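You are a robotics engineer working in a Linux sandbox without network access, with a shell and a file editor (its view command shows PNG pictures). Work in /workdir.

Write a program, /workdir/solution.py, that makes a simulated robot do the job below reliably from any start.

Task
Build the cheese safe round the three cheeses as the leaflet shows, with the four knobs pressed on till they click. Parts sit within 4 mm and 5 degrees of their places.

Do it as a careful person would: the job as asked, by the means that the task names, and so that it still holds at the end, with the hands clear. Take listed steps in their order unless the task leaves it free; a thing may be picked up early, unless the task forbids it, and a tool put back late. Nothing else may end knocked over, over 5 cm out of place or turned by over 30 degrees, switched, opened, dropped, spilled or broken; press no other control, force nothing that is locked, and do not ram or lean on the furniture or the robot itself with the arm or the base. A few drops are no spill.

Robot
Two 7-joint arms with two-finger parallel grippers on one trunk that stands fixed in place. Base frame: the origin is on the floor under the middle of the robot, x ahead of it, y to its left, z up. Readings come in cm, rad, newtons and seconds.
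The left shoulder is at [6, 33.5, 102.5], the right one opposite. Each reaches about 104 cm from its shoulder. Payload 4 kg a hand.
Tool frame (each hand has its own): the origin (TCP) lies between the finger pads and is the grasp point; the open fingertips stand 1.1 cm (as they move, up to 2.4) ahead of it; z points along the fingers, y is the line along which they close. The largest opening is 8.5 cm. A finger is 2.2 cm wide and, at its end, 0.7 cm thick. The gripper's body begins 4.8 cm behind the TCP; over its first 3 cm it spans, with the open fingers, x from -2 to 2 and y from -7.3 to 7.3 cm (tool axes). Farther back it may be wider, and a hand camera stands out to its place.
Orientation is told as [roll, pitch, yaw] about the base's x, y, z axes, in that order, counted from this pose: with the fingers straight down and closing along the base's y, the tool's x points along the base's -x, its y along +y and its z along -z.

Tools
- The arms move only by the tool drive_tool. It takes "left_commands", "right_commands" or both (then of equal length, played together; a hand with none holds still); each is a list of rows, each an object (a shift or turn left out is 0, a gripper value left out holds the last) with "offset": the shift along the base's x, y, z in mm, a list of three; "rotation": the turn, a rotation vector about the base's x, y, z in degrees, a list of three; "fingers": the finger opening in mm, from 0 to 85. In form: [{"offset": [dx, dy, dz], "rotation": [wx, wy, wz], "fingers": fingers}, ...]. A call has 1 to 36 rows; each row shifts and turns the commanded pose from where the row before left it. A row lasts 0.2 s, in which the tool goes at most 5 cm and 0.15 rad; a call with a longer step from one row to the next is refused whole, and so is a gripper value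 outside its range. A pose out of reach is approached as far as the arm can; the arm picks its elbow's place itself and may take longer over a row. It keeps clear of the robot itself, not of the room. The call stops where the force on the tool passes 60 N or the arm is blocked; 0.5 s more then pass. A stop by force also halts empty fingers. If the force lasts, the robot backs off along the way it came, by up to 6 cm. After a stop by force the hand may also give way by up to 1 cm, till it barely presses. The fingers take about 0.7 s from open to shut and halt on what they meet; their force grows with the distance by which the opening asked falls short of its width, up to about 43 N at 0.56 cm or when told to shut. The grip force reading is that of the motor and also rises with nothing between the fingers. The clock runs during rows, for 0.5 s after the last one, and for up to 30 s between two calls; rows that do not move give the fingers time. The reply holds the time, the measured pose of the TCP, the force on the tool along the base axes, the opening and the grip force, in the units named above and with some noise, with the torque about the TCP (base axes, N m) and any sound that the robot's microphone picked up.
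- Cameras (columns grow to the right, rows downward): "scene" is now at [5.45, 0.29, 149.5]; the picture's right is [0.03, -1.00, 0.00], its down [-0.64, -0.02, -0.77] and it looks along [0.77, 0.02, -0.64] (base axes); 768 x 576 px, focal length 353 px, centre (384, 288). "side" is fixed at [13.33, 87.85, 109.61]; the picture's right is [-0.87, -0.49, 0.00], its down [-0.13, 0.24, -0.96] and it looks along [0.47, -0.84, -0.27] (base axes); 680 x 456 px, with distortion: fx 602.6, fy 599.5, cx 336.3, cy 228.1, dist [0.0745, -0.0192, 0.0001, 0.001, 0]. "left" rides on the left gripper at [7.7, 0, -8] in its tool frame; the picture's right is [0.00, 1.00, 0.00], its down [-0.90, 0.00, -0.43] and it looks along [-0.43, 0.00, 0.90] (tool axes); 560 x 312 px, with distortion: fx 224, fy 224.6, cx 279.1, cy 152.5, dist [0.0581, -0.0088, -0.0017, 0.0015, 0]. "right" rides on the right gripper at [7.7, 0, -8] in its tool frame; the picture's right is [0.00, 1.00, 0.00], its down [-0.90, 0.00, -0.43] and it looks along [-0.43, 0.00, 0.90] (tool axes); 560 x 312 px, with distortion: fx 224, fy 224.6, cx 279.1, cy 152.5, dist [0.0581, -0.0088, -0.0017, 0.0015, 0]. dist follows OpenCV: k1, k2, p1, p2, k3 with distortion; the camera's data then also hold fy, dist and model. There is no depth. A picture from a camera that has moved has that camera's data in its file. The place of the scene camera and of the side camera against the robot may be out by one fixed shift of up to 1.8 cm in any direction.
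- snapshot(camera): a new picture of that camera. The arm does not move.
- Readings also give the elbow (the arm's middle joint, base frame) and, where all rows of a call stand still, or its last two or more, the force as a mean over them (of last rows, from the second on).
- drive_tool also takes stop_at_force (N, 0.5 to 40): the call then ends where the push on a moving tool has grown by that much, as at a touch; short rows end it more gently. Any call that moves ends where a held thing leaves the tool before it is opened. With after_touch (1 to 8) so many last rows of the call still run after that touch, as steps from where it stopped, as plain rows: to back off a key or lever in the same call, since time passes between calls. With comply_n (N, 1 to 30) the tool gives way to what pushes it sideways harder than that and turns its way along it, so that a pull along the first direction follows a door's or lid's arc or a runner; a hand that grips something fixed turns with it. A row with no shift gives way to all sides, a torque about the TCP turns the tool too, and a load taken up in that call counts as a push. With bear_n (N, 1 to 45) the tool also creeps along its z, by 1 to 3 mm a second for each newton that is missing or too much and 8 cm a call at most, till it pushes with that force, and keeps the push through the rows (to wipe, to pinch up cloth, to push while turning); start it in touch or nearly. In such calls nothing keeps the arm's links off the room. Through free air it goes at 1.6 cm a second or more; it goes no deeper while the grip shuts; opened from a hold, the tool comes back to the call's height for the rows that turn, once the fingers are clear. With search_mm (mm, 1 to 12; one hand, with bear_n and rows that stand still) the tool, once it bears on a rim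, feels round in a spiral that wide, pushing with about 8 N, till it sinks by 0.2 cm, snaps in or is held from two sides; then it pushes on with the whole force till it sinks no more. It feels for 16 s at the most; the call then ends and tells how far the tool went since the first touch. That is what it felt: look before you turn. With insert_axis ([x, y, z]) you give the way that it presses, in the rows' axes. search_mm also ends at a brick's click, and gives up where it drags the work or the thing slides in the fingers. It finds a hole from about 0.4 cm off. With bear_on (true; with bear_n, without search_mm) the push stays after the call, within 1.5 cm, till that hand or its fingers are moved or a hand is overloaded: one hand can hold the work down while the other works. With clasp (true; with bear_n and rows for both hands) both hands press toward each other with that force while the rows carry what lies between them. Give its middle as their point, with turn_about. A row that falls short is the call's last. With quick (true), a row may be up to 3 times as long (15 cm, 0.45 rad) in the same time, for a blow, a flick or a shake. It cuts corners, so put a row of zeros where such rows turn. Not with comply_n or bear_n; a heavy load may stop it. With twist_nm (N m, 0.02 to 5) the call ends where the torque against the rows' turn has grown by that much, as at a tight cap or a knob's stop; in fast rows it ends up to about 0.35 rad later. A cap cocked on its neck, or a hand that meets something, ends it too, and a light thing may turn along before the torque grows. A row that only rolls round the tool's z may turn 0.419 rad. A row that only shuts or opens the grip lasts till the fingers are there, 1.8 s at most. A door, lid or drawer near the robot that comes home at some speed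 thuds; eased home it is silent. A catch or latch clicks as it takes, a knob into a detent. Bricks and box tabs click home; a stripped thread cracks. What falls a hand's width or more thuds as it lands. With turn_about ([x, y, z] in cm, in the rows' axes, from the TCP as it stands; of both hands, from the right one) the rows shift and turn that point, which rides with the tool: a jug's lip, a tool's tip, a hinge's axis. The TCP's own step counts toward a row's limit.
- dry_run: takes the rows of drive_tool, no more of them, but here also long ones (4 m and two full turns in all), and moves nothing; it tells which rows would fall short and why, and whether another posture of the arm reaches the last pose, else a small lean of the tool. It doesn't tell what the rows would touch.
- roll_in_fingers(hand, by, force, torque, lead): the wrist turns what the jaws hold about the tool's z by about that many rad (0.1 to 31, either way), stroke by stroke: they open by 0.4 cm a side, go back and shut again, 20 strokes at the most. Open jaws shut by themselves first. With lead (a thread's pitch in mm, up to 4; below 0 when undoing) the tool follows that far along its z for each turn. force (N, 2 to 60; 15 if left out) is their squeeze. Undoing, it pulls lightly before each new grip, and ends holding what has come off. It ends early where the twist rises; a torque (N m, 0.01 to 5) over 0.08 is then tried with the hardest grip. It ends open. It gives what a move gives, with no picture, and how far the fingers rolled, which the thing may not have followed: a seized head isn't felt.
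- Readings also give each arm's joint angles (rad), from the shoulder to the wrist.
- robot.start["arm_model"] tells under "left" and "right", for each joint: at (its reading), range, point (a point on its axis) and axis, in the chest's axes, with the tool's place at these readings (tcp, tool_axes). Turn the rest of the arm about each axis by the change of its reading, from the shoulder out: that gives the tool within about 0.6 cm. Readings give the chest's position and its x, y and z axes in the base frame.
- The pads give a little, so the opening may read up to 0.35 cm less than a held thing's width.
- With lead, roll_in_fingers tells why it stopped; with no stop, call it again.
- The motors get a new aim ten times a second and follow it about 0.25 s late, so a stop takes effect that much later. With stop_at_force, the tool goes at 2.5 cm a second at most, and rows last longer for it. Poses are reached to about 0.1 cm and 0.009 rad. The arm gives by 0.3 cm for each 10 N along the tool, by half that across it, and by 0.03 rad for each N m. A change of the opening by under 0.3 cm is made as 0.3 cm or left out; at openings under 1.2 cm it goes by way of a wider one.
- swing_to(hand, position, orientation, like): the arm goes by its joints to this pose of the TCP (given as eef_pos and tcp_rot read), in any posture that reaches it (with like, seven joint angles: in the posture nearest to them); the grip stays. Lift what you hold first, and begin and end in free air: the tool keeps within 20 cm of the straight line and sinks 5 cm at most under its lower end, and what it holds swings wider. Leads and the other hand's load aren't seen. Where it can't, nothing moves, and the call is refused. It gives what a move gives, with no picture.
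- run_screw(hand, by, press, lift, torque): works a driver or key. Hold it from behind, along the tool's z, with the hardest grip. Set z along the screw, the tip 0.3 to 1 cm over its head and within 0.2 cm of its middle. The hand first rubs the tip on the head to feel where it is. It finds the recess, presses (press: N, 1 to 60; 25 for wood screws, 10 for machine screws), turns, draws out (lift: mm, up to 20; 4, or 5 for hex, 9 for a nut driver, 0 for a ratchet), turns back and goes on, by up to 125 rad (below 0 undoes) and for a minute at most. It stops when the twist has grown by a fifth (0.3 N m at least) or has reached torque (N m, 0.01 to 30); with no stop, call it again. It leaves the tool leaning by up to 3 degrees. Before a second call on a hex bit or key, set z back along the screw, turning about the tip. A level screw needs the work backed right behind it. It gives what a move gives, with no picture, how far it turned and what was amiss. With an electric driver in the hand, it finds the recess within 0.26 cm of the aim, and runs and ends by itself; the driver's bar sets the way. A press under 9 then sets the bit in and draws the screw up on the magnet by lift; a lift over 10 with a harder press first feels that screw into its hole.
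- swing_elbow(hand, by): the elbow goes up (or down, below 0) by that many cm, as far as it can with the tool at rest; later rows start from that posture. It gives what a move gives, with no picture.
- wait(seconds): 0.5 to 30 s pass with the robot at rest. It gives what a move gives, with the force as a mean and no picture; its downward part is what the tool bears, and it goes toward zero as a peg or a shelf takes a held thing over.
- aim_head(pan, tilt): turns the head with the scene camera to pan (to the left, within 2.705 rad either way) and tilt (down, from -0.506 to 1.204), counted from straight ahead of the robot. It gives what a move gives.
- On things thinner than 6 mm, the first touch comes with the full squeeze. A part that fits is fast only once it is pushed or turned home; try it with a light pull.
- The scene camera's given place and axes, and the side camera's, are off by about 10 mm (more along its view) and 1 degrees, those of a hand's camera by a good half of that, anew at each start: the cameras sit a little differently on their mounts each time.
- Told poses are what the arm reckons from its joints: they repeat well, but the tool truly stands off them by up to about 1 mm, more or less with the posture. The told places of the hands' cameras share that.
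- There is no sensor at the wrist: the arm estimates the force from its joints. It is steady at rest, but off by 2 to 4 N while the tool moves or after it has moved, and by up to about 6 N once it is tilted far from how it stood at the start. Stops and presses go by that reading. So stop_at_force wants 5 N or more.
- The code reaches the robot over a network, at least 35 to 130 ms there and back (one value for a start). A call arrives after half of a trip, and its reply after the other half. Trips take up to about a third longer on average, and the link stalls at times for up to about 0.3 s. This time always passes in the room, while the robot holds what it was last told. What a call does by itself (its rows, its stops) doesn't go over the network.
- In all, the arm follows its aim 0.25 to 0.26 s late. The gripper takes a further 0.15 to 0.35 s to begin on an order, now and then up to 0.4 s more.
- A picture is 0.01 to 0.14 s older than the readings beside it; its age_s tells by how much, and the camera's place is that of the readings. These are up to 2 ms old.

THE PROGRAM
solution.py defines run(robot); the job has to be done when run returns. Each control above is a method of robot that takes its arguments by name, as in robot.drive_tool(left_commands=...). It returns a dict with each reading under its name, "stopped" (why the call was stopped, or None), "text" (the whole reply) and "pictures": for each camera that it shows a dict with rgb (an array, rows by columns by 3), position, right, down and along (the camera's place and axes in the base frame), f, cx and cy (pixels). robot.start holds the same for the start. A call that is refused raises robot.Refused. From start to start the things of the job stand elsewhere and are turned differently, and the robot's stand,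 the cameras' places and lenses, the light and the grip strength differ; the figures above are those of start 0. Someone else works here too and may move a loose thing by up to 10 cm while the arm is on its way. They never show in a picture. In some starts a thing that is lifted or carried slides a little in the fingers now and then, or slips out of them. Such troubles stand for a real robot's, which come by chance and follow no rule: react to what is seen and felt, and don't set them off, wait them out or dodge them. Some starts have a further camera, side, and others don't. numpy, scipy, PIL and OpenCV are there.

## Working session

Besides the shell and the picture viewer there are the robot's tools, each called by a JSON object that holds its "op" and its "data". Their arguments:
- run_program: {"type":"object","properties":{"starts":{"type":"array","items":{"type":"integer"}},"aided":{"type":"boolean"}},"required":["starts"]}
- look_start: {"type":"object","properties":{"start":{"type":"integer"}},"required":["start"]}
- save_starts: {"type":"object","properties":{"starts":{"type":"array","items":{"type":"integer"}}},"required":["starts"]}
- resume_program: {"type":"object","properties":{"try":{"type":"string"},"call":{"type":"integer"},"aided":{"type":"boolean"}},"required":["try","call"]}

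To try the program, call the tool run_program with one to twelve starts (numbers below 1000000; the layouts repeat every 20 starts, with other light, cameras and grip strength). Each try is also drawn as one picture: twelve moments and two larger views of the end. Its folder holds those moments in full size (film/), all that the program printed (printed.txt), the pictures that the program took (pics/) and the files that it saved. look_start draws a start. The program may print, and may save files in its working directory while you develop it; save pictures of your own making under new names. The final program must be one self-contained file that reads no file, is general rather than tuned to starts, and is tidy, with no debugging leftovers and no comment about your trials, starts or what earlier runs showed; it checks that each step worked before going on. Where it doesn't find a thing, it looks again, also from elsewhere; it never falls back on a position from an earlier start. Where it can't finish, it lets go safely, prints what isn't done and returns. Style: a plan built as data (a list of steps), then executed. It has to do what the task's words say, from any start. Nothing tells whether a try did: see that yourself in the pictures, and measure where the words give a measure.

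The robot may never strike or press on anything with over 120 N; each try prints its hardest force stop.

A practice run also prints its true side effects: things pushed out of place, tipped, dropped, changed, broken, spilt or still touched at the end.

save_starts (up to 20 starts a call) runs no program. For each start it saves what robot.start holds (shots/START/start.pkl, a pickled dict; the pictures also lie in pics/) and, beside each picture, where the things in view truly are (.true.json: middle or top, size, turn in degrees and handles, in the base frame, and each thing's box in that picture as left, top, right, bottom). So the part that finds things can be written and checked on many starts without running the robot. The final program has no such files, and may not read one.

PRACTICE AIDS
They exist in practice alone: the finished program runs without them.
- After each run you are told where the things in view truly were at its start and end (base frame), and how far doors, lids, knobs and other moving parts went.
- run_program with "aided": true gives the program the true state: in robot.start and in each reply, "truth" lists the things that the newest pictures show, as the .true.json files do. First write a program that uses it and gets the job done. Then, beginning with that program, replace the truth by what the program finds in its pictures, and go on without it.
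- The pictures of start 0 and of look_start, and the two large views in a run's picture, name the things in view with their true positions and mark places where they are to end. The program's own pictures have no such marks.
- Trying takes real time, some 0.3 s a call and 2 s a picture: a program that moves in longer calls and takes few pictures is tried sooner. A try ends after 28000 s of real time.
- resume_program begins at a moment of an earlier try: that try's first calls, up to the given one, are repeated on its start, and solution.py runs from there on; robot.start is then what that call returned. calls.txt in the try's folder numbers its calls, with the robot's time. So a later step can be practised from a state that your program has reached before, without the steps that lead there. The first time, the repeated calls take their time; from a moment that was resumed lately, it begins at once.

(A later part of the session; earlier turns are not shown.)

```bash
cd /workdir; cat dev/src/a_geometry.py dev/src/b_shapes.py dev/src/c_parts.py
```

```text
"""Builds the cheese safe round the three cheeses, as its leaflet shows.

Lengths are in cm and angles in degrees. A pose is a 4 x 4 matrix in the base frame.
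"""
import copy
import itertools
from dataclasses import dataclass, replace
from functools import cache

import cv2
import numpy as np
from scipy.spatial import ConvexHull
from scipy.spatial.transform import Rotation


# ---------------------------------------------------------------- poses

def shift(x=0.0, y=0.0, z=0.0):
    pose = np.eye(4)
    pose[:3, 3] = x, y, z
    return pose


def turn(x=0.0, y=0.0, z=0.0):
    """The pose that turns by this rotation vector."""
    pose = np.eye(4)
    pose[:3, :3] = cv2.Rodrigues(np.radians([x, y, z]))[0]
    return pose


def nudge(six):
    return shift(*six[:3]) @ turn(*six[3:])


def inverse(pose):
    return np.linalg.inv(pose)


def apply(pose, points):
    return np.asarray(points, float) @ pose[:3, :3].T + pose[:3, 3]


def rotation_vector(pose):
    return Rotation.from_matrix(pose[:3, :3]).as_rotvec(degrees=True)


def yaw_of(pose):
    """The direction of a pose's x, read from its y so that a lean about y leaves it alone."""
    return np.degrees(np.arctan2(-pose[0, 1], pose[1, 1]))


def at_level(pose, z):
    return shift(z=z - pose[2, 3]) @ pose


def wrap(angle, period=360):
    return (angle + period / 2) % period - period / 2


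def apart(a, b):
    """The level distance between two poses."""
    return np.linalg.norm(a[:2, 3] - b[:2, 3])


def unit(vectors):
    return vectors / (np.linalg.norm(vectors, axis=-1, keepdims=True) + 1e-9)


def solve(residuals, spread, start=None, rounds=4):
    """Robust least squares, each unknown held to zero by its prior spread.

    The residuals are in units of their own error.
    """
    spread = np.asarray(spread, float)
    free = np.flatnonzero(spread)
    x = np.zeros(len(spread)) if start is None else start.copy()
    now = residuals(x)
    slopes = np.stack([(residuals(x + np.eye(len(x))[k] * 0.01) - now) / 0.01 for k in free], 1)
    prior = np.diag(spread[free] ** -2.0)
    for k in range(rounds):
        scale = max(1.0, 1.5 * np.median(abs(now))) if k == 0 else 1.0
        weighted = slopes.T / (1 + (now / scale) ** 2)
        normal = weighted @ slopes + prior
        x[free] -= np.linalg.solve(normal, weighted @ now + prior @ x[free])
        now = residuals(x)
    return x


# ---------------------------------------------------------------- what the parts look like

def oblong(x, y, centre=(0, 0)):
    return np.array([(x, y), (-x, y), (-x, -y), (x, -y)]) / 2 + centre


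def circle(radius, centre=(0, 0), count=24):
    angles = np.linspace(0, 2 * np.pi, count, endpoint=False)
    return radius * np.c_[np.cos(angles), np.sin(angles)] + centre


def rounded(side, radius):
    arcs = circle(radius, count=16)
    return np.array([corner + arcs[(4 * k + n) % 16]
                     for k, corner in enumerate(oblong(side - 2 * radius, side - 2 * radius))
                     for n in range(5)])


def at_height(outline, z):
    return np.c_[outline, np.full(len(outline), z)]


def along(path, step):
    """Evenly spaced points on a path, off its corners, and the path's direction at each."""
    legs = np.diff(path, axis=0)
    ends = np.r_[0, np.cumsum(np.linalg.norm(legs, axis=1))]
    count = max(1, round(ends[-1] / step))
    places = (np.arange(count) + 0.5) * ends[-1] / count
    leg = np.searchsorted(ends, places) - 1
    return path[leg] + unit(legs[leg]) * (places - ends[leg])[:, None], unit(legs[leg])


class Shape:
    """Convex bodies that hide what lies behind them, with the edges and colours that they show."""

    def __init__(self, step=0.5):
        self.step, self.height = step, 0.0
        self.faces, self.clouds, self.lines, self.patches, self.telltales = [], [], [], [], []

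    def body(self, corners):
        self.height = max(self.height, corners[:, 2].max())
        self.faces.append(np.unique(ConvexHull(corners).equations.round(5), axis=0))
        return self

    def block(self, outline, bottom, top):
        return self.body(np.r_[at_height(outline, bottom), at_height(outline, top)])

    def line(self, a, b, step=None):
        self.lines.append(along(np.array([a, b], float), step or self.step))
        return self

    def polygon(self, corners, step=None):
        for a, b in zip(corners, np.roll(corners, -1, 0)):
            self.line(a, b, step)
        return self

    def curve(self, path, step=None):
        self.lines.append(along(np.r_[path, path[:1]], step or self.step))
        return self

    def uprights(self, outline, bottom, top, step=None):
        for x, y in outline:
            self.line((x, y, bottom), (x, y, top), step)
        return self

    def prism(self, outline, bottom, top):
        self.block(outline, bottom, top).uprights(outline, bottom, top)
        return self.polygon(at_height(outline, top)).polygon(at_height(outline, bottom))

    def turned(self, profile, centre=(0, 0), step=None):
        """A round body from its (radius, height) rings; its edge is its outline as seen."""
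        rings = lambda count: np.concatenate([at_height(circle(r, centre, count), z) for r, z in profile])
        self.clouds.append((rings(36), step or self.step))
        return self.body(rings(12))

    def patch(self, colour, points, present=True):
        """Points where a colour shows, or where it must have ended."""
        self.patches.append((colour, np.asarray(points, float), present))
        return self

    def telltale(self, colour, points, present=True):
        """A patch that shows from some sides only, and tells which way round the shape is."""
        self.telltales.append((colour, np.asarray(points, float), present))
        return self

    def moved(self, pose):
        """The same shape in another attitude."""
        shape = Shape(self.step)
        shape.faces = [faces @ inverse(pose) for faces in self.faces]
        shape.clouds = [(apply(pose, cloud), step) for cloud, step in self.clouds]
        shape.lines = [(apply(pose, points), directions @ pose[:3, :3].T) for points, directions in self.lines]
        shape.patches = [(colour, apply(pose, points), present) for colour, points, present in self.patches]
        shape.height = max(cloud[:, 2].max() for cloud, _ in shape.clouds)
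        return shape

    def edges(self, eye):
        """Points on the edges, and their directions, for an eye in the shape's own frame."""
        lines = list(self.lines)
        for cloud, step in self.clouds:
            ahead = unit(cloud.mean(0) - eye)
            sideways = np.linalg.svd(ahead[None])[2][1:]
            flat = (cloud - eye) @ sideways.T / ((cloud - eye) @ ahead)[:, None]
            ring = cv2.convexHull(flat.astype(np.float32), returnPoints=False)[:, 0]
            lines.append(along(cloud[np.r_[ring, ring[0]]], step))
        return tuple(np.concatenate(column) for column in zip(*lines))

    def hides(self, eye, points, margin):
        """Which points the bodies, grown by the margin, hide from the eye."""
        hidden = np.zeros(len(points), bool)
        for faces in self.faces:
            height = faces[:, :3] @ eye + faces[:, 3] - margin
            rate = (points - eye) @ faces[:, :3].T
            crossing = -height / np.where(abs(rate) < 1e-9, 1e-9, rate)
            enters = np.where(rate < 0, crossing, 0).max(1)
            leaves = np.where(rate >= 0, crossing, 1).min(1)
            hidden |= enters < np.minimum(leaves, 1)
        return hidden

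    def holds(self, points, margin):
        """Whether any of the points lies within the margin of a body."""
        return any(((points @ faces[:, :3].T + faces[:, 3]).max(1) < margin).any() for faces in self.faces)


class Assembly:
    """Shapes fixed to each other. The last flat one among them lends its colours to a search."""

    def __init__(self, members):
        self.members = members
        shape, pose = max(members, key=lambda member: ("oak" in (p[0] for p in member[0].patches), member[1][2, 3]))
        self.patches = [(colour, apply(pose, points), present) for colour, points, present in shape.patches]

    def edges(self, eye):
        found = [(shape.edges(apply(inverse(pose), eye)), pose) for shape, pose in self.members]
        return (np.concatenate([apply(pose, points) for (points, _), pose in found]),
                np.concatenate([directions @ pose[:3, :3].T for (_, directions), pose in found]))

    def hides(self, eye, points, margin):
        return np.any([shape.hides(apply(inverse(pose), eye), apply(inverse(pose), points), margin)
                       for shape, pose in self.members], 0)


# A part's frame has its origin under its middle and z up. In the safe, x points to the back
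# and y to the left, as the robot sees it.

TABLE = 74.0
TRAY = TABLE + 0.4
FLOOR_HEIGHT = 2.6
SOCKETS = oblong(14.4, 14.4)
TENON, POST_TOP, PIN_TIP = 1.7, 11.7, 14.1
PIN = (0.6, 0.6)
ROOF_HOLES = oblong(15.6, 15.6)
ROOF_THICKNESS = 1.2


def floor_shape():
    outline = rounded(19.0, 0.9)
    shape = Shape(1.5).block(outline, 0, FLOOR_HEIGHT).curve(at_height(outline, FLOOR_HEIGHT))
    for centre in SOCKETS:
        shape.polygon(at_height(oblong(1.26, 1.26, centre), FLOOR_HEIGHT), 0.35)
    shape.patch("dark", at_height(SOCKETS, FLOOR_HEIGHT))
    return shape.patch("oak", at_height(np.r_[circle(7.5, count=4), circle(3.5, count=4)], FLOOR_HEIGHT))


def post_shape():
    """The pin stands toward +x and +y, the grooves face -x and -y."""
    h, g, d = 1.1, 0.34, 0.5
    outline = np.array([(h, h), (-h, h), (-h, g), (-d, g), (-d, -g), (-h, -g), (-h, -h),
                        (-g, -h), (-g, -d), (g, -d), (g, -h), (h, -h)])
    body = oblong(2 * h, 2 * h)
    shape = Shape(0.4).block(body, TENON, POST_TOP).polygon(at_height(outline, POST_TOP))
    shape.uprights([c for c in outline if abs(c).max() == h], TENON, POST_TOP, 0.9)
    shape.polygon(at_height(body, TENON))
    shape.turned([(0.4, POST_TOP), (0.4, PIN_TIP - 0.4), (0.22, PIN_TIP)], PIN, 0.3)
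    shape.patch("walnut", at_height([(0.75, -0.75), (-0.75, 0.75), (-0.75, -0.75), (-0.1, -0.1)], POST_TOP))
    return shape.patch("beech", [(*PIN, PIN_TIP - 0.9)])


def pane_shape(height, colour, depth):
    outline = oblong(0.48, 13.24)
    shape = Shape(0.8).block(outline, 0, height).uprights(outline, height - 6, height)
    shape.polygon(at_height(outline, height))
    for y in (-6.62, 6.62):
        shape.line((-0.2, y, height), (0.2, y, height), 0.08)
    shape.patch(colour, [(0, y, height - depth) for y in (-6, -3, 0, 3, 6)])
    return shape.patch(colour, [(0, y, height) for y in (-7.6, 7.6)], present=False)


def dome(radius, height, fillet):
    return [(radius - fillet * (1 - np.cos(a)), height - fillet * (1 - np.sin(a)))
            for a in np.linspace(0, np.pi / 2, 5)]


def knob_shape():
    shape = Shape(0.22).turned([(0.92, 0), (1.03, 0.2)] + dome(1.03, 1.95, 0.52))
    shape.curve(at_height(circle(0.47), 0))
    return shape.patch("brass", at_height(circle(0.5, count=5), 1.0))


def roof_shape():
    outline = rounded(18.2, 0.8)
    shape = Shape(1.2).block(outline, 0, ROOF_THICKNESS).curve(at_height(outline, ROOF_THICKNESS))
    for centre in ROOF_HOLES:
        shape.curve(at_height(circle(0.48, centre), ROOF_THICKNESS), 0.3)
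    shape.polygon(at_height(oblong(0.83, 13.6, (-7.2, 0)), ROOF_THICKNESS), 0.7)
    shape.turned([(1.2, 2.1), (1.49, 2.4)] + dome(1.49, 4.2, 0.45), step=0.5)
    shape.patch("oak", at_height(oblong(9, 11), ROOF_THICKNESS))
    return shape.patch("walnut", [(0, 0, 3)])


def camembert_shape():
    shape = Shape(0.4).turned([(2.62, 0), (2.69, 0.1)] + dome(2.69, 2.57, 0.2))
    shape.patch("white", at_height(circle(1.7, count=6), 2.5))
    return shape.patch("white", at_height(circle(3.8, count=8), 2.5), present=False)


def wedge_shape():
    """The tip points to -x."""
    outline = np.array([(-2.59, 0.21), (-2.59, -0.21)] +
                       [(2.59 - 0.23 * s * s, 1.78 * s) for s in np.linspace(-1, 1, 5)])
    shape = Shape(0.35).block(outline, 0, 3.2).uprights(outline[[0, 1, 2, -1]], 0, 3.2, 0.6)
    shape.polygon(at_height(outline, 3.2)).polygon(at_height(outline, 0), 0.6)
    shape.patch("cream", [(-1.3, 0, 3.2), (-0.3, 0, 3.2), (0.7, 0, 3.2), (1.7, 0.7, 3.2), (1.7, -0.7, 3.2)])
    return shape.patch("cream", at_height(circle(3.8, count=8), 3.2), present=False)


def gouda_shape():
    """The waxed end points to +x."""
    outline = oblong(4.6, 2.8)
    shape = Shape(0.35).block(outline, 0, 2.6).uprights(outline, 0, 2.6, 0.6)
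    shape.polygon(at_height(outline, 2.6)).polygon(at_height(outline, 0), 0.6)
    for end in (2.3, -2.3):
        shape.telltale("wax", [(end, y, z) for y in (-0.6, 0.6) for z in (1.0, 1.4)], present=end > 0)
    return shape.patch("yellow", at_height(oblong(3, 1.4), 2.6))


def pad_reach(opening):
    """How far the fingertips stand ahead of the TCP."""
    return np.sqrt(5.7 ** 2 - (opening / 2 - 0.5) ** 2) - 3.35


def finger_shape(opening):
    """The fingers and their links in the tool's frame, as far as the hand's camera sees them."""
    shape, tip, inner = Shape(), pad_reach(opening), opening / 2
    for side in (1, -1):
        shape.block(oblong(2.2, 1.4, (0, side * (inner + 0.85))), tip - 3.8, tip)
        shape.block(oblong(3.9, 4.6, (0, side * (inner + 2.3))), -9, tip - 3.6)
    return shape


@cache
def hand_points(opening):
    """Points all over the hand, in the tool's frame."""
    tip, inner = pad_reach(opening), opening / 2
    knuckle = np.array([inner + 2.55, tip - 5.1])
    links = [((inner + 0.35, tip - 0.3), (inner + 0.7, tip - 0.9), 0.35, 1.1),
             ((inner + 0.7, tip - 0.9), (inner + 0.7, tip - 3.7), 0.7, 1.1),
             ((inner + 0.8, tip - 3.9), knuckle, 0.6, 1.4),
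             (knuckle, (5.5 + 0.08 * opening, -6.4 - 0.27 * opening), 0.6, 1.4),
             ((inner + 0.75, tip - 4.45), (1.3, -7.7), 0.6, 2.0)]
    half = [(x, y, z) for a, b, radius, depth in links for centre in np.linspace(a, b, 6)
            for y, z in circle(radius, centre, 8) for x in np.linspace(-depth, depth, int(depth / 0.3) + 2)]
    for box in (((-5.5, 0, -12), (4, 4.5, -8)), ((6.3, 0, -11.7), (10, 1.3, -8)), ((3, 0, -17), (8, 4.8, -13))):
        half += itertools.product(*(np.linspace(a, b, int((b - a) / 0.9) + 2) for a, b in zip(*box)))
    wrist = [at_height(circle(4.7), z) for z in np.arange(-13, -32, -1.5)]
    return np.concatenate([half, np.array(half) * (1, -1, 1), *wrist])


LEANS = (0, 5, 10, 15, 20, 25, 30)


@dataclass(frozen=True)
class Kind:
    """A kind of part, and how it is handled."""
    name: str
    shape: Shape
    hand: str
    count: int
    period: float           # the turn after which it looks the same; 0 if it is round
    yaw_step: float         # of the search
    hold: float = 0.0       # the height at which the pads take it
    bite: float = 0.0       # how far the fingertips reach below that
    width: float = 0.0      # between the pads
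    headings: tuple = ()    # where on it the hand's camera may stand
    leans: tuple = LEANS    # how far the hand may raise its camera's side
    pitches: tuple = (0,)   # how far it may lean sideways to reach a thin part
    swings: tuple = ()      # how far a wide part may have swung between the pads when a corner of it caught
    ways: tuple = (0,)      # the turns in which it may be seated
    play: float = 1.8       # how much wider the fingers open round it
    soft: float = 0.0       # if a firm grip would dent it: the force that carries it, in newtons
    stands: float = 0.0     # how far it rises till it is free of what it stands in
    entry: float = 0.0      # the height over its seat at which it meets the safe
    glance: tuple = (0, 0, 7)   # from there: toward the camera, sideways and up, for the last look
    wobble: float = 0.0     # how far it may lean where it stands
    fallen: bool = False    # whether this is how it lies after a fall

    @property
    def doubt(self):
        """How far off a first guess at a standing part may be."""
        return np.array([0.5, 0.5, 0.1, self.wobble, self.wobble, 4 * (self.period > 0)])

    @property
    def reach_over(self):
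        """How far the fingertips reach below its top."""
        return self.shape.height - self.hold + self.bite

    def handle(self, pose):
        """The upright frame at the point where the pads take a part that has this pose."""
        return shift(*apply(pose, (0, 0, self.hold))) @ turn(z=yaw_of(pose))

    def sits(self, place, seen):
        """Whether it is seen on its seat. Only a cheese can stand a little off; the rest fit or don't."""
        off = inverse(self.handle(place)) @ self.handle(seen)
        return np.linalg.norm(off[:2, 3]) < (0.22 if self.soft else 0.6) and abs(off[2, 3]) < 0.45 and abs(yaw_of(off)) < 3

    def attitudes(self, about=0.0):
        return [turn(z=about + yaw) for yaw in np.arange(-self.period / 2, self.period / 2, self.yaw_step)] or [np.eye(4)]

    def grip(self, heading, lean):
        """The tool in the part's frame. A leaning hand takes it higher, to keep its tips off the ground."""
        height = self.hold + min(np.sin(np.radians(abs(lean))), self.bite - 0.2)
        return hand_pose((0, 0, height), heading, lean) @ shift(z=self.bite - pad_reach(self.width))


def every(step):
    return tuple(range(0, 360, step))


FLOOR = Kind("floor", floor_shape(), "right", 1, 90, 4)
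POST = Kind("post", post_shape(), "right", 4, 360, 15, hold=10.0, bite=1.5, width=2.2, headings=every(90),
            stands=2.2, entry=TENON, glance=(-1.5, 0, 2.5), wobble=2)
PANEL = Kind("panel", pane_shape(9.8, "ivory", 0.05), "right", 3, 180, 3, hold=9.2, bite=0.7, width=0.48,
             headings=(90, 270), pitches=(0, 3, -3, 6, -6, 9, -9), swings=(-21, -17, -13, -9, 9, 13, 17, 21),
             ways=(0, 180), play=1.2, stands=2.5, entry=10.0, glance=(0, 3.5, 3), wobble=2)
DOOR = replace(PANEL, name="door", shape=pane_shape(13.4, "green", 0.8), count=1, hold=12.7, bite=0.8, ways=(0,),
               play=1.8, entry=11.2, glance=(0, 3.5, 2), wobble=4)
KNOB = Kind("knob", knob_shape(), "right", 4, 0, 360, hold=1.1, bite=0.7, width=2.04, headings=every(45),
            ways=every(30), entry=1.2, glance=(-2.5, 0, 1.5))
ROOF = Kind("roof", roof_shape(), "left", 1, 360, 4, hold=3.1, bite=1.1, width=2.98, headings=every(90),
            entry=2.4, glance=(0, 15, 1.5))
CAMEMBERT = Kind("camembert", camembert_shape(), "left", 1, 0, 360, hold=1.7, bite=0.8, width=5.3,
                 headings=every(45), ways=every(30), soft=1.6)
WEDGE = Kind("wedge", wedge_shape(), "left", 1, 360, 10, hold=1.9, bite=1.0, width=5.2, headings=(90, 270),
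             soft=1.2)
GOUDA = Kind("gouda", gouda_shape(), "left", 1, 360, 10, hold=1.7, bite=0.8, width=2.8, headings=(0, 180),
             soft=1.2)
UPTURNED_KNOB = replace(KNOB, shape=KNOB.shape.moved(shift(z=1.95) @ turn(y=180)), hold=1.05, leans=(-30, 0, 42),
                        wobble=8, fallen=True)
LYING_KNOB = replace(UPTURNED_KNOB, shape=KNOB.shape.moved(shift(-0.97, 0, 1.03) @ turn(y=90)), period=360, yaw_step=15,
                     headings=every(90), wobble=0)
PARTS = (POST, KNOB, DOOR, PANEL, ROOF, GOUDA, CAMEMBERT, WEDGE)
```

```bash
cd /workdir; cat dev/src/d_vision.py dev/src/e_arm.py
```

```text
# ---------------------------------------------------------------- seeing

EDGE_ERROR = 0.5    # pixels
FAINT_EDGE = 0.02   # change per pixel, as a share of the brightness
BEARINGS = 12       # the edge directions that the search tells apart

# The bounds of log(red / green), log(green / blue) and log(brightness / that of the wood in view).
COLOURS = {"dark": ((-9, -9, -9), (9, 9, -0.7)),
           "oak": ((0.2, 0.33, -0.6), (0.45, 0.7, 0.3)),
           "walnut": ((0.19, 0.13, -2.6), (1.0, 0.9, -0.38)),
           "beech": ((0.08, 0.22, -0.7), (0.28, 0.55, 0.45)),
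           "ivory": ((0.0, 0.04, 0.15), (0.13, 0.26, 1.0)),
           "green": ((-1.5, -0.1, -2.5), (-0.15, 1.5, 0.1)),
           "brass": ((0.0, 0.75, -1.3), (0.6, 9, 0.4)),
           "white": ((0.0, 0.0, 0.12), (0.12, 0.13, 1.0)),
           "cream": ((-0.03, 0.14, -0.03), (0.14, 0.42, 0.9)),
           "yellow": ((0.0, 0.55, -0.2), (0.36, 1.4, 0.7)),
           "wax": ((0.8, -9, -9), (9, 0.5, 0.0))}


def sample(image, pixels, outside=0):
    return cv2.remap(image, pixels.astype(np.float32), None, cv2.INTER_LINEAR, borderValue=(outside,) * 3)


def tones_of(image):
    """Each pixel in the terms of COLOURS."""
    smooth = cv2.GaussianBlur(image, (0, 0), 0.6) + 4
    red, green, blue = np.log(smooth).transpose(2, 0, 1)
    tones = np.dstack([red - green, green - blue, np.log(smooth.mean(2))])
    wood = (tones[..., 0] > 0.08) & (tones[..., 1] > 0.28) & (tones[..., 2] > np.percentile(tones[..., 2], 30))
    tones[..., 2] -= min(np.median(tones[..., 2][wood]) if wood.any() else 5.0, 5.2)
    return tones


def edginess_of(image):
    """For each direction and pixel, how clearly an edge runs there, from 0 to 1."""
    smooth = cv2.GaussianBlur(image, (0, 0), 0.7)
    faint = 1.5 * FAINT_EDGE * (np.linalg.norm(cv2.blur(smooth, (5, 5)), axis=2) + 60)
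    dx, dy = (cv2.Sobel(smooth, -1, k, 1 - k, scale=1 / 8) for k in (1, 0))
    xx, xy, yy = (cv2.GaussianBlur((a * b).sum(2), (0, 0), 0.8) for a, b in ((dx, dx), (dx, dy), (dy, dy)))
    angles = np.arange(BEARINGS, dtype=np.float32)[:, None, None] * 2 * np.pi / BEARINGS
    return np.maximum((xx - yy) * np.cos(angles) + 2 * xy * np.sin(angles), 0) / (xx + yy + faint ** 2)


class View:
    """One picture and its camera. `blockers` are the (shape, pose) pairs that may hide things.

    Without a calibrated mount the view is rough: things may seem to stand higher or lower than they do.
    """

    def __init__(self, picture, mount=None, fingers=()):
        self.image = picture["rgb"].astype(np.float32)
        self.size = np.array(self.image.shape[1::-1])
        self.told = shift(*picture["position"])
        self.told[:3, :3] = np.array([picture["right"], picture["down"], picture["along"]]).T
        self.rough = mount is None
        self.camera = self.told if self.rough else self.told @ mount
        self.focal = np.array([picture["f"], picture.get("fy", picture["f"])])
        self.centre = np.array([picture["cx"], picture["cy"]])
        self.distortion = picture.get("dist", np.zeros(5))
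        self.fingers = self.blockers = list(fingers)
        self.tones, self.edginess = tones_of(self.image), edginess_of(self.image)

    @property
    def eye(self):
        return self.camera[:3, 3]

    def among(self, blockers):
        """The same view, with more things in it that may hide a shape."""
        view = copy.copy(self)
        view.blockers = self.blockers + list(blockers)
        return view

    def from_hand(self):
        """The same view in the frame of the tool that carries the camera."""
        view, (fingers, tool) = copy.copy(self), self.fingers[0]
        view.camera = inverse(tool) @ self.camera
        view.fingers = view.blockers = [(fingers, np.eye(4))]
        return view

    def project(self, points, camera=None):
        camera = self.camera if camera is None else camera
        local = (points - camera[:3, 3]) @ camera[:3, :3]
        depth = np.maximum(local[..., 2], 1e-3)
        x, y = local[..., 0] / depth, local[..., 1] / depth
        k1, k2, p1, p2, _ = self.distortion
        r2 = np.minimum(x * x + y * y, 3.0)
        swell = 1 + r2 * (k1 + k2 * r2)
        return np.stack([x * swell + 2 * p1 * x * y + p2 * (r2 + 2 * x * x),
                         y * swell + 2 * p2 * x * y + p1 * (r2 + 2 * y * y)], -1) * self.focal + self.centre

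    def unhidden(self, shape, pose, points):
        """Which of a shape's own points neither it nor anything else hides."""
        clear = ~shape.hides(apply(inverse(pose), self.eye), points, -0.02)
        for other, place in self.blockers:
            local = inverse(place)
            clear &= ~other.hides(apply(local, self.eye), apply(local @ pose, points), 0.12)
        return clear

    def edges(self, shape, pose):
        """The visible edge points of a shape, their pixels and the normals there."""
        points, directions = shape.edges(apply(inverse(pose), self.eye))
        pixels = self.project(apply(pose, points))
        run = self.project(apply(pose, points + 0.05 * directions)) - pixels
        keep = self.unhidden(shape, pose, points) & ((pixels > 3) & (pixels < self.size - 4)).all(1)
        return points[keep], pixels[keep], unit(run[keep]) @ np.array([[0, 1.0], [-1, 0]])

    def likeness(self, colour, points):
        """How well the picture has this colour at these points, from 0 to 1."""
        tones = sample(self.tones, self.project(points), outside=99)
        low, high = COLOURS[colour]
        beyond = (tones - np.clip(tones, low, high)) / (0.05, 0.07, 0.15)
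        likeness = np.exp(-0.5 * (beyond ** 2).sum(-1))
        for shape, pose in self.fingers:
            alike, local = likeness > 0.05, inverse(pose)
            likeness[alike] *= ~shape.hides(apply(local, self.eye), apply(local, points[alike]), 0)
        return likeness


class Marks:
    """Where the edges of a shape were found in a view, within `reach` pixels of a pose."""

    def __init__(self, view, shape, pose, reach):
        self.view = view
        self.points, pixels, self.normals = view.edges(shape, pose)
        self.tried = len(pixels)
        offsets, found = self.trace(pixels, reach) if self.tried else (np.zeros(0), np.zeros(0, bool))
        self.places = ((pixels * self.normals).sum(1) + offsets)[found]
        self.points, self.normals = self.points[found], self.normals[found]

    def trace(self, pixels, reach):
        steps = np.arange(-reach - 1.5, reach + 1.6, 0.5)
        across = pixels[:, None] + steps[:, None] * self.normals[:, None]
        sideways = self.normals[:, None, ::-1] * (1, -1)
        colours = sum(sample(self.view.image, across + k * sideways) for k in (-1, 0, 1)) / 3
        slope = np.linalg.norm(colours[:, 4:] - colours[:, :-4], axis=2) / 2
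        before, here, after = slope[:, :-2], slope[:, 1:-1], slope[:, 2:]
        steps = steps[3:-3]
        peaks = np.where((here >= before) & (here > after), here, 0)
        best = (peaks * np.exp(-(steps / reach) ** 2)).argmax(1)
        before, here, after, peak = (a[np.arange(len(best)), best] for a in (before, here, after, peaks))
        between = 0.25 * (before - after) / np.minimum(before - 2 * here + after, -1e-6)
        brightness = np.linalg.norm(colours, axis=2).mean(1) + 60
        return steps[best] + np.clip(between, -0.5, 0.5), peak > FAINT_EDGE * brightness

    def errors(self, pose, camera=None):
        pixels = self.view.project(apply(pose, self.points), camera)
        return ((pixels * self.normals).sum(1) - self.places) / EDGE_ERROR


@dataclass
class Sighting:
    pose: np.ndarray
    support: float      # the share of the expected edges that were found


def best(sightings):
    return max(sightings, key=lambda seen: seen.support)


def fit(views, shape, pose, spread, pivot=None, reaches=(4, 3, 2, 2)):
    """Moves a shape onto the edges in the views, by about `spread` in the pivot's frame."""
    pivot = pose if pivot is None else pivot
    local = inverse(pivot) @ pose
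    total = np.zeros(6)
    for reach in reaches:
        marks = [Marks(view, shape, pivot @ nudge(total) @ local, reach) for view in views]
        errors = lambda six: np.concatenate([m.errors(pivot @ nudge(six) @ local) for m in marks])
        if sum(len(m.places) for m in marks) < 8:
            return Sighting(pose, 0.0)
        total = solve(errors, spread, start=total)
    support = np.exp(-errors(total) ** 2 / 4).sum() / sum(m.tried for m in marks)
    return Sighting(pivot @ nudge(total) @ local, support)


def best_fit(views, shape, poses, spread, pivot=None):
    """Fits from each pose, then from beside the best so far, which may have caught on the wrong edges."""
    seen = best(fit(views, shape, pose, spread, pivot) for pose in poses)
    for axis, sign in itertools.product((5, 0, 1, 2), (0.6, -0.6)):
        if spread[axis] > 0.15:
            about = seen.pose if pivot is None else pivot
            beside = about @ nudge(sign * np.eye(6)[axis] * spread) @ inverse(about) @ seen.pose
            other = fit(views, shape, beside, spread, pivot)
            seen = other if other.support > seen.support + 0.01 else seen
    return seen


def colour_match(view, shape, pose):
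    def share(colour, points, present):
        likeness = view.likeness(colour, apply(pose, points)[None]).mean()
        return likeness if present else 1 - 0.5 * likeness

    telltales = [0.5 + 0.5 * share(*patch) for patch in shape.telltales if view.unhidden(shape, pose, patch[1]).all()]
    return np.prod([share(*patch) for patch in shape.patches]) ** (1 / len(shape.patches)) * np.prod(telltales)


def in_frame(view, shape, pose):
    """The share of a shape's edges that lies inside the picture."""
    pixels = view.project(apply(pose, shape.edges(apply(inverse(pose), view.eye))[0]))
    return ((pixels > 3) & (pixels < view.size - 4)).all(1).mean()


def search(view, shape, centre, radius, attitudes, count):
    """The likeliest rough poses of a shape that rests in one of the attitudes near the centre."""
    distance = np.linalg.norm(view.eye - centre)
    step = 1.5 * distance / view.focal[0]
    inner = int(radius / step)
    rim = int(max(np.linalg.norm(points, axis=1).max() for _, points, _ in shape.patches) / step) + 1
    ticks = np.arange(-inner - rim, inner + rim + 1) * step
    grid = np.dstack(np.meshgrid(ticks, ticks, 0, indexing="ij")) + centre

    @cache
    def plan(colour, height):
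        return view.likeness(colour, grid + (0, 0, height))

    span, found = 2 * inner + 1, []
    for attitude in attitudes:
        colours = 1
        for colour, points, present in shape.patches:
            share = 0
            for x, y, z in apply(attitude, points):
                i, j = rim + round(x / step), rim + round(y / step)
                share += plan(colour, round(z, 1))[i:i + span, j:j + span] / len(points)
            colours *= np.maximum(share if present else 1 - 0.5 * share, 0) ** (1 / len(shape.patches))
        likely = colours > max(0.5, 0.7 * colours.max())
        places, colours = grid[rim:-rim, rim:-rim][likely], colours[likely]
        tiles = np.round((places - centre)[:, :2] / (0.25 * distance)) @ (1, 1000)
        for tile in np.unique(tiles):
            here = places[tiles == tile]
            scores = edge_match(view, shape, attitude, here) * colours[tiles == tile]
            found += [(scores[k], shift(*here[k]) @ attitude) for k in peaks(scores, here, count)]
    poses = []
    for score, pose in sorted(found, key=lambda entry: -entry[0]):
        if score > 0.1 and all(apart(pose, p) > 1 or np.trace(pose.T[:3, :3] @ p[:3, :3]) < 2.99 for p in poses):
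            poses.append(pose)
            if len(poses) == count:
                break
    return poses


def edge_match(view, shape, attitude, places):
    """How well a shape's edges lie on the picture's, at each of some places near each other."""
    points, _, normals = view.edges(shape, shift(*places.mean(0)) @ attitude)
    if len(points) < 8:
        return np.zeros(len(places))
    some = slice(None, None, len(points) // 70 + 1)
    pixels = view.project(places[:, None] + apply(attitude, points[some]))
    column, row = np.clip(pixels.round().astype(int), 0, view.size - 1).transpose(2, 0, 1)
    bearing = np.round(np.arctan2(normals[some, 1], normals[some, 0]) / np.pi * BEARINGS).astype(int) % BEARINGS
    return view.edginess[bearing, row, column].mean(1)


def peaks(scores, places, count):
    scores = scores.copy()
    while count and scores.max() > 0:
        best = scores.argmax()
        scores[np.linalg.norm(places - places[best], axis=1) < 1] = 0
        count -= 1
        yield best


def overlaps(shape, pose, others):
    """Whether a shape would stand in the place of one of the other (shape, pose) pairs."""
    points = apply(pose, np.concatenate([points for _, points, present in shape.patches if present]))
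    return any(other.holds(apply(inverse(place), points), 0.35) for other, place in others)


def judge(view, kind, pose):
    """Fits a part that stands about there, and scores it by its edges and colours."""
    shape = kind.shape
    seen = fit([view], shape, pose, kind.doubt, shift(*apply(pose, shape.patches[0][1]).mean(0)), (3, 2, 2))
    seen.support *= np.sqrt(colour_match(view, shape, seen.pose)) * min(1, in_frame(view, shape, seen.pose) / 0.85)
    return seen


def detect(view, kind, centre, radius, count=1, guesses=(), attitudes=None):
    """Searches, fits and ranks: the best distinct sightings of a kind of part."""
    attitudes = attitudes or kind.attitudes()
    poses = [*guesses, *search(view, kind.shape, np.asarray(centre, float), radius, attitudes, 8 * count + 12)]
    distinct = []
    for seen in sorted((judge(view, kind, pose) for pose in poses), key=lambda s: -s.support):
        if len(distinct) < count and not overlaps(kind.shape, seen.pose, [(kind.shape, s.pose) for s in distinct]):
            beside = [at_level(kind.handle(seen.pose), centre[2]) @ shift(*way)
                      for way in np.r_[circle(0.3, count=4), circle(0.7, count=4)]]
            distinct.append(best([seen] + [judge(view, kind, pose) for pose in beside]))
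    return distinct


def calibrate(views, shape, poses):
    """How a hand's camera truly sits on its mount, and the pose of the level shape that the views show."""
    marks = [Marks(view, shape, pose, 2) for view, pose in zip(views, poses)]
    guess = shift(*np.mean([pose[:2, 3] for pose in poses], 0), TABLE) @ turn(z=yaw_of(poses[0]))

    def errors(x):
        return np.concatenate([m.errors(shift(*x[12 + 3 * k:15 + 3 * k]) @ guess @ nudge(x[6:12]),
                                        m.view.told @ nudge(x[:6])) for k, m in enumerate(marks)])

    spread = np.array([0.6, 0.6, 1.2] + [0.7] * 3 + [2, 2, 0.05, 0, 0, 3] + [0.025] * (3 * len(views)))
    x = solve(errors, spread, start=solve(lambda x: errors(x) / 30, spread * 30), rounds=8)
    return nudge(x[:6]), guess @ nudge(x[6:12]), abs(x[12:]).max()


# ---------------------------------------------------------------- moving

DOWN = turn(x=180)          # fingers down, with the hand's camera on the far side
TOLD_ZERO = turn(y=180)     # the tool's axes where its orientation reads zero
HOME_JOINTS = [0, 0.3, 0, 1.5, 0, 1.35, 0]
WIDE = 8.5
LEG = 9                     # rows between two looks at the elbow


class Trouble(Exception):
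    """Something did not work, and may be tried again."""


def hand_pose(position, heading=0.0, lean=0.0):
    """Fingers down, the camera toward the heading, and the camera's side raised by the lean."""
    return shift(*position) @ turn(z=heading) @ turn(y=-lean) @ DOWN


def heading_of(pose):
    return yaw_of(pose @ DOWN)


class Link:
    """The robot and its newest readings."""

    def __init__(self, robot):
        self.robot, self.readings = robot, robot.start
        self.clicks = 0

    def call(self, tool, **arguments):
        try:
            self.readings = getattr(self.robot, tool)(**arguments)
        except self.robot.Refused as refusal:
            raise Trouble(f"{tool} was refused: {refusal}")
        self.clicks += any(sound in str(self.readings.get("heard")) for sound in ("snap", "click"))
        return self.readings

    def picture(self, camera):
        self.call("wait", seconds=0.5)
        return self.robot.snapshot(camera=camera)["pictures"][camera]


class Arm:
    def __init__(self, link, side):
        self.link, self.side = link, side
        self.outward = 1 if side == "left" else -1
        self.mount = None       # how its camera truly sits, once that is measured
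        self.grip = None        # the opening and the force with which the fingers took what they hold
        model = link.robot.start["arm_model"][side]
        shoulder, elbow, wrist = np.array(model["point"])[[1, 3, 5]]
        self.shoulder = shoulder + link.readings["chest position"]
        self.upper, self.fore = np.linalg.norm(elbow - shoulder), np.linalg.norm(wrist - elbow)
        self.tool_length = np.linalg.norm(model["tcp"] - wrist)
        self.home = hand_pose(self.shoulder + (32, 8.5 * self.outward, 5.5))

    def reading(self, name):
        return self.link.readings[f"{self.side}_{name}"]

    @property
    def pose(self):
        pose = shift(*self.reading("eef_pos"))
        pose[:3, :3] = Rotation.from_euler("xyz", self.reading("tcp_rot")).as_matrix()
        return pose @ TOLD_ZERO

    def posture(self, pose):
        """The wrist and the elbow at its highest, counted from the shoulder, with the tool at this pose."""
        wrist = pose[:3, 3] - self.tool_length * pose[:3, 2] - self.shoulder
        span = np.linalg.norm(wrist)
        to_elbow = min(self.upper, (span ** 2 + self.upper ** 2 - self.fore ** 2) / (2 * span))
        upward = unit(np.cross(wrist, np.cross((0, 0, 1), wrist)))
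        return wrist, to_elbow * unit(wrist) + np.sqrt(self.upper ** 2 - to_elbow ** 2) * upward

    def slack(self, pose):
        """How far inside the arm's limits a pose lies, in about cm; below 0 it is out of reach."""
        wrist, elbow = self.posture(pose)
        span = np.linalg.norm(wrist)
        stretch = min(self.upper + self.fore - 1.3 - span, span - 26.5)
        if stretch < 0:
            return stretch
        bend = np.degrees(np.arccos(np.clip(unit(wrist - elbow) @ pose[:3, 2], -1, 1)))
        twist = heading_of(pose) - np.degrees(np.arctan2(wrist[1], wrist[0]))
        return min(stretch, (114 - bend) / 4, (bend - 10) / 4, (155 - abs(twist)) / 8, (170 - abs(heading_of(pose))) / 8)

    def sticks_out(self, pose):
        """How far the wrist stands out to the side, where a wall may be, beyond both the tool and a safe span."""
        wrist = self.posture(pose)[0]
        return self.outward * wrist[1] - max(20, self.outward * (pose[1, 3] - self.shoulder[1]) + 1)

    def within_reach(self, pose):
        """The pose, drawn level toward the middle of the arm's range as far as it has to be."""
        way = (pose[:3, 3] - self.shoulder) * (1, 1, 0)
        inward = -unit(way) * np.sign(np.linalg.norm(way) - 45)
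        tries = [shift(*inward * 0.5 * k) @ pose for k in range(50)]
        return next((p for p in tries if self.slack(p) >= 0), pose)

    def drive(self, rows, **options):
        """Runs the rows, and tells why they were stopped, if they were."""
        for first in range(0, len(rows), 36):
            reply = self.link.call("drive_tool", **{f"{self.side}_commands": rows[first:first + 36]}, **options)
            self.check_grip()
            if reply["stopped"]:
                return reply["stopped"]
        return None

    def check_grip(self):
        """A light grip's force is noisy, so only several low readings count as a loss."""
        if not self.grip:
            return
        width, force = self.grip
        for _ in range(4):
            if self.reading("width") > width - 0.3 and self.reading("grip_force") > 0.25 * force:
                return
            self.link.call("wait", seconds=0.5)
        self.grip = None
        raise Trouble(f"the {self.side} hand lost its part")

    def rows(self, start, goal, pace):
        """A straight line on which the camera never swings round past the robot's side."""
        swing = heading_of(goal) - heading_of(start)
        tilt = rotation_vector(turn(z=-swing) @ goal @ inverse(start))
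        way = goal[:3, 3] - start[:3, 3]
        count = int(max(np.linalg.norm(way) / pace, (abs(swing) + np.linalg.norm(tilt)) / min(8, 5 * pace))) + 1
        turns = [turn(z=swing * k / count) @ turn(*tilt * k / count) for k in range(count + 1)]
        return [{"offset": list(10 * way / count), "rotation": list(rotation_vector(b @ a.T))}
                for a, b in zip(turns, turns[1:])]

    def follow(self, goals, pace=4.0, **options):
        path = [self.pose, *goals]
        return self.drive([row for a, b in zip(path, path[1:]) for row in self.rows(a, b, pace)], **options)

    def go(self, goal, pace=4.0):
        """A straight move through free air. A stop for a part that is in fact still held doesn't end it."""
        for _ in range(10):
            rows = self.rows(self.pose, goal, pace)
            stopped = self.drive(rows[:LEG])
            if stopped and "held thing" not in stopped:
                break
            if pace > 2:
                self.raise_elbow()
            if not stopped and len(rows) <= LEG:
                break
        miss = np.linalg.norm((goal - self.pose)[:3, 3])
        if stopped or miss > 1.2:
            raise Trouble(f"the {self.side} arm fell {miss:.1f} cm short ({stopped or 'out of reach'})")

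    def raise_elbow(self):
        """Left to itself, the elbow drifts out to the side, where a wall may be."""
        off = self.posture(self.pose)[1] + self.shoulder - self.reading("elbow")
        if np.linalg.norm(off) > 10 and off[2] > 1:
            self.link.call("swing_elbow", hand=self.side, by=float(off[2]))

    def rise(self, height):
        """Straight up to the height, from whatever pose."""
        way = height - self.pose[2, 3]
        if way > 0:
            count = int(way / 3) + 1
            self.drive([{"offset": [0, 0, 10 * way / count]}] * count)

    def untwist(self):
        """An upper arm that has passed the upright may leave the shoulder turned round, with no room to move."""
        if abs(np.array(self.reading("joint angles"))[[0, 2]]).max() > 1.9:
            self.swing_home()

    def travel(self, goal, height):
        """Up to the height, across and down."""
        self.untwist()
        start = self.pose
        if apart(start, goal) > 1.5 or abs(heading_of(goal) - heading_of(start)) > 8:
            if start[2, 3] < height - 0.3:
                self.go(self.within_reach(at_level(start, height)))
            if goal[2, 3] < height - 0.3:
                self.go(self.within_reach(at_level(goal, height)))
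        self.go(goal)

    def settle(self, goal, point, tolerance=0.035):
        """Works off what friction in the joints leaves, till a point of the tool's is over its place."""
        for attempt in range(7):
            error = apply(goal, point) - apply(self.pose, point)
            tilt = rotation_vector(goal @ inverse(self.pose))
            if np.linalg.norm(error[:2]) < tolerance * (1 + attempt / 6) and np.linalg.norm(tilt) < 0.6:
                return
            tilt *= np.linalg.norm(tilt) > 0.3 and attempt < 3 or np.linalg.norm(tilt) >= 0.6
            error -= np.cross(np.radians(tilt), self.pose[:3, :3] @ point)
            self.drive([{"offset": list(10 * (0.9 if attempt == 0 else 0.6) * error), "rotation": list(0.8 * tilt)}])

    def feel(self, goals, force=8.0, pace=0.15):
        """Creeps through the goals, and tells whether something stopped the tool."""
        return bool(self.follow(goals, pace, stop_at_force=force))

    def fingers(self, opening):
        self.grip = None
        self.drive([{"fingers": 10 * float(np.clip(opening, 0, WIDE))}])

    def squeeze(self, opening):
        """Closes to the opening, and tells the mean force of the grip."""
        self.fingers(opening)
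        return np.mean([self.link.call("wait", seconds=0.5)[f"{self.side}_grip_force"] for _ in range(3)])

    def take(self, width):
        """Shuts the fingers on something of this width, and tells whether it is there."""
        force = self.squeeze(0)
        if abs(self.reading("width") - width) < 0.35:
            self.grip = self.reading("width"), force
        return bool(self.grip)

    def take_softly(self, width, enough):
        """Closes a hair farther each time till the pads press hard enough; jaws that stall would bite."""
        opening = width - 0.075
        for attempt in range(20):
            force = self.squeeze(opening)
            if force > enough * (1 - 0.02 * attempt):
                self.grip = self.reading("width"), force
                break
            self.fingers(width + 0.7)
            opening -= 0.01 if force > 0.25 else 0.02
        return bool(self.grip)

    def swing_home(self):
        self.rise(self.home[2, 3] - 3)
        self.link.call("swing_to", hand=self.side, position=list(self.home[:3, 3]), like=HOME_JOINTS,
                       orientation=list(Rotation.from_matrix((self.home @ TOLD_ZERO)[:3, :3]).as_euler("xyz")))

    def looking_at(self, point, heading, lean, distance):
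        """The pose that shows a point in the middle of the picture, under the fingertips."""
        pose = hand_pose(point, heading, lean)
        return self.within_reach(pose @ shift(*-(np.array([7.7, 0, -8]) + distance * unit(np.array([-0.33, 0, 1])))))

    def view(self):
        picture = self.link.picture(self.side)
        self.check_grip()
        return View(picture, self.mount, [(finger_shape(self.reading("width")), self.pose)])
```

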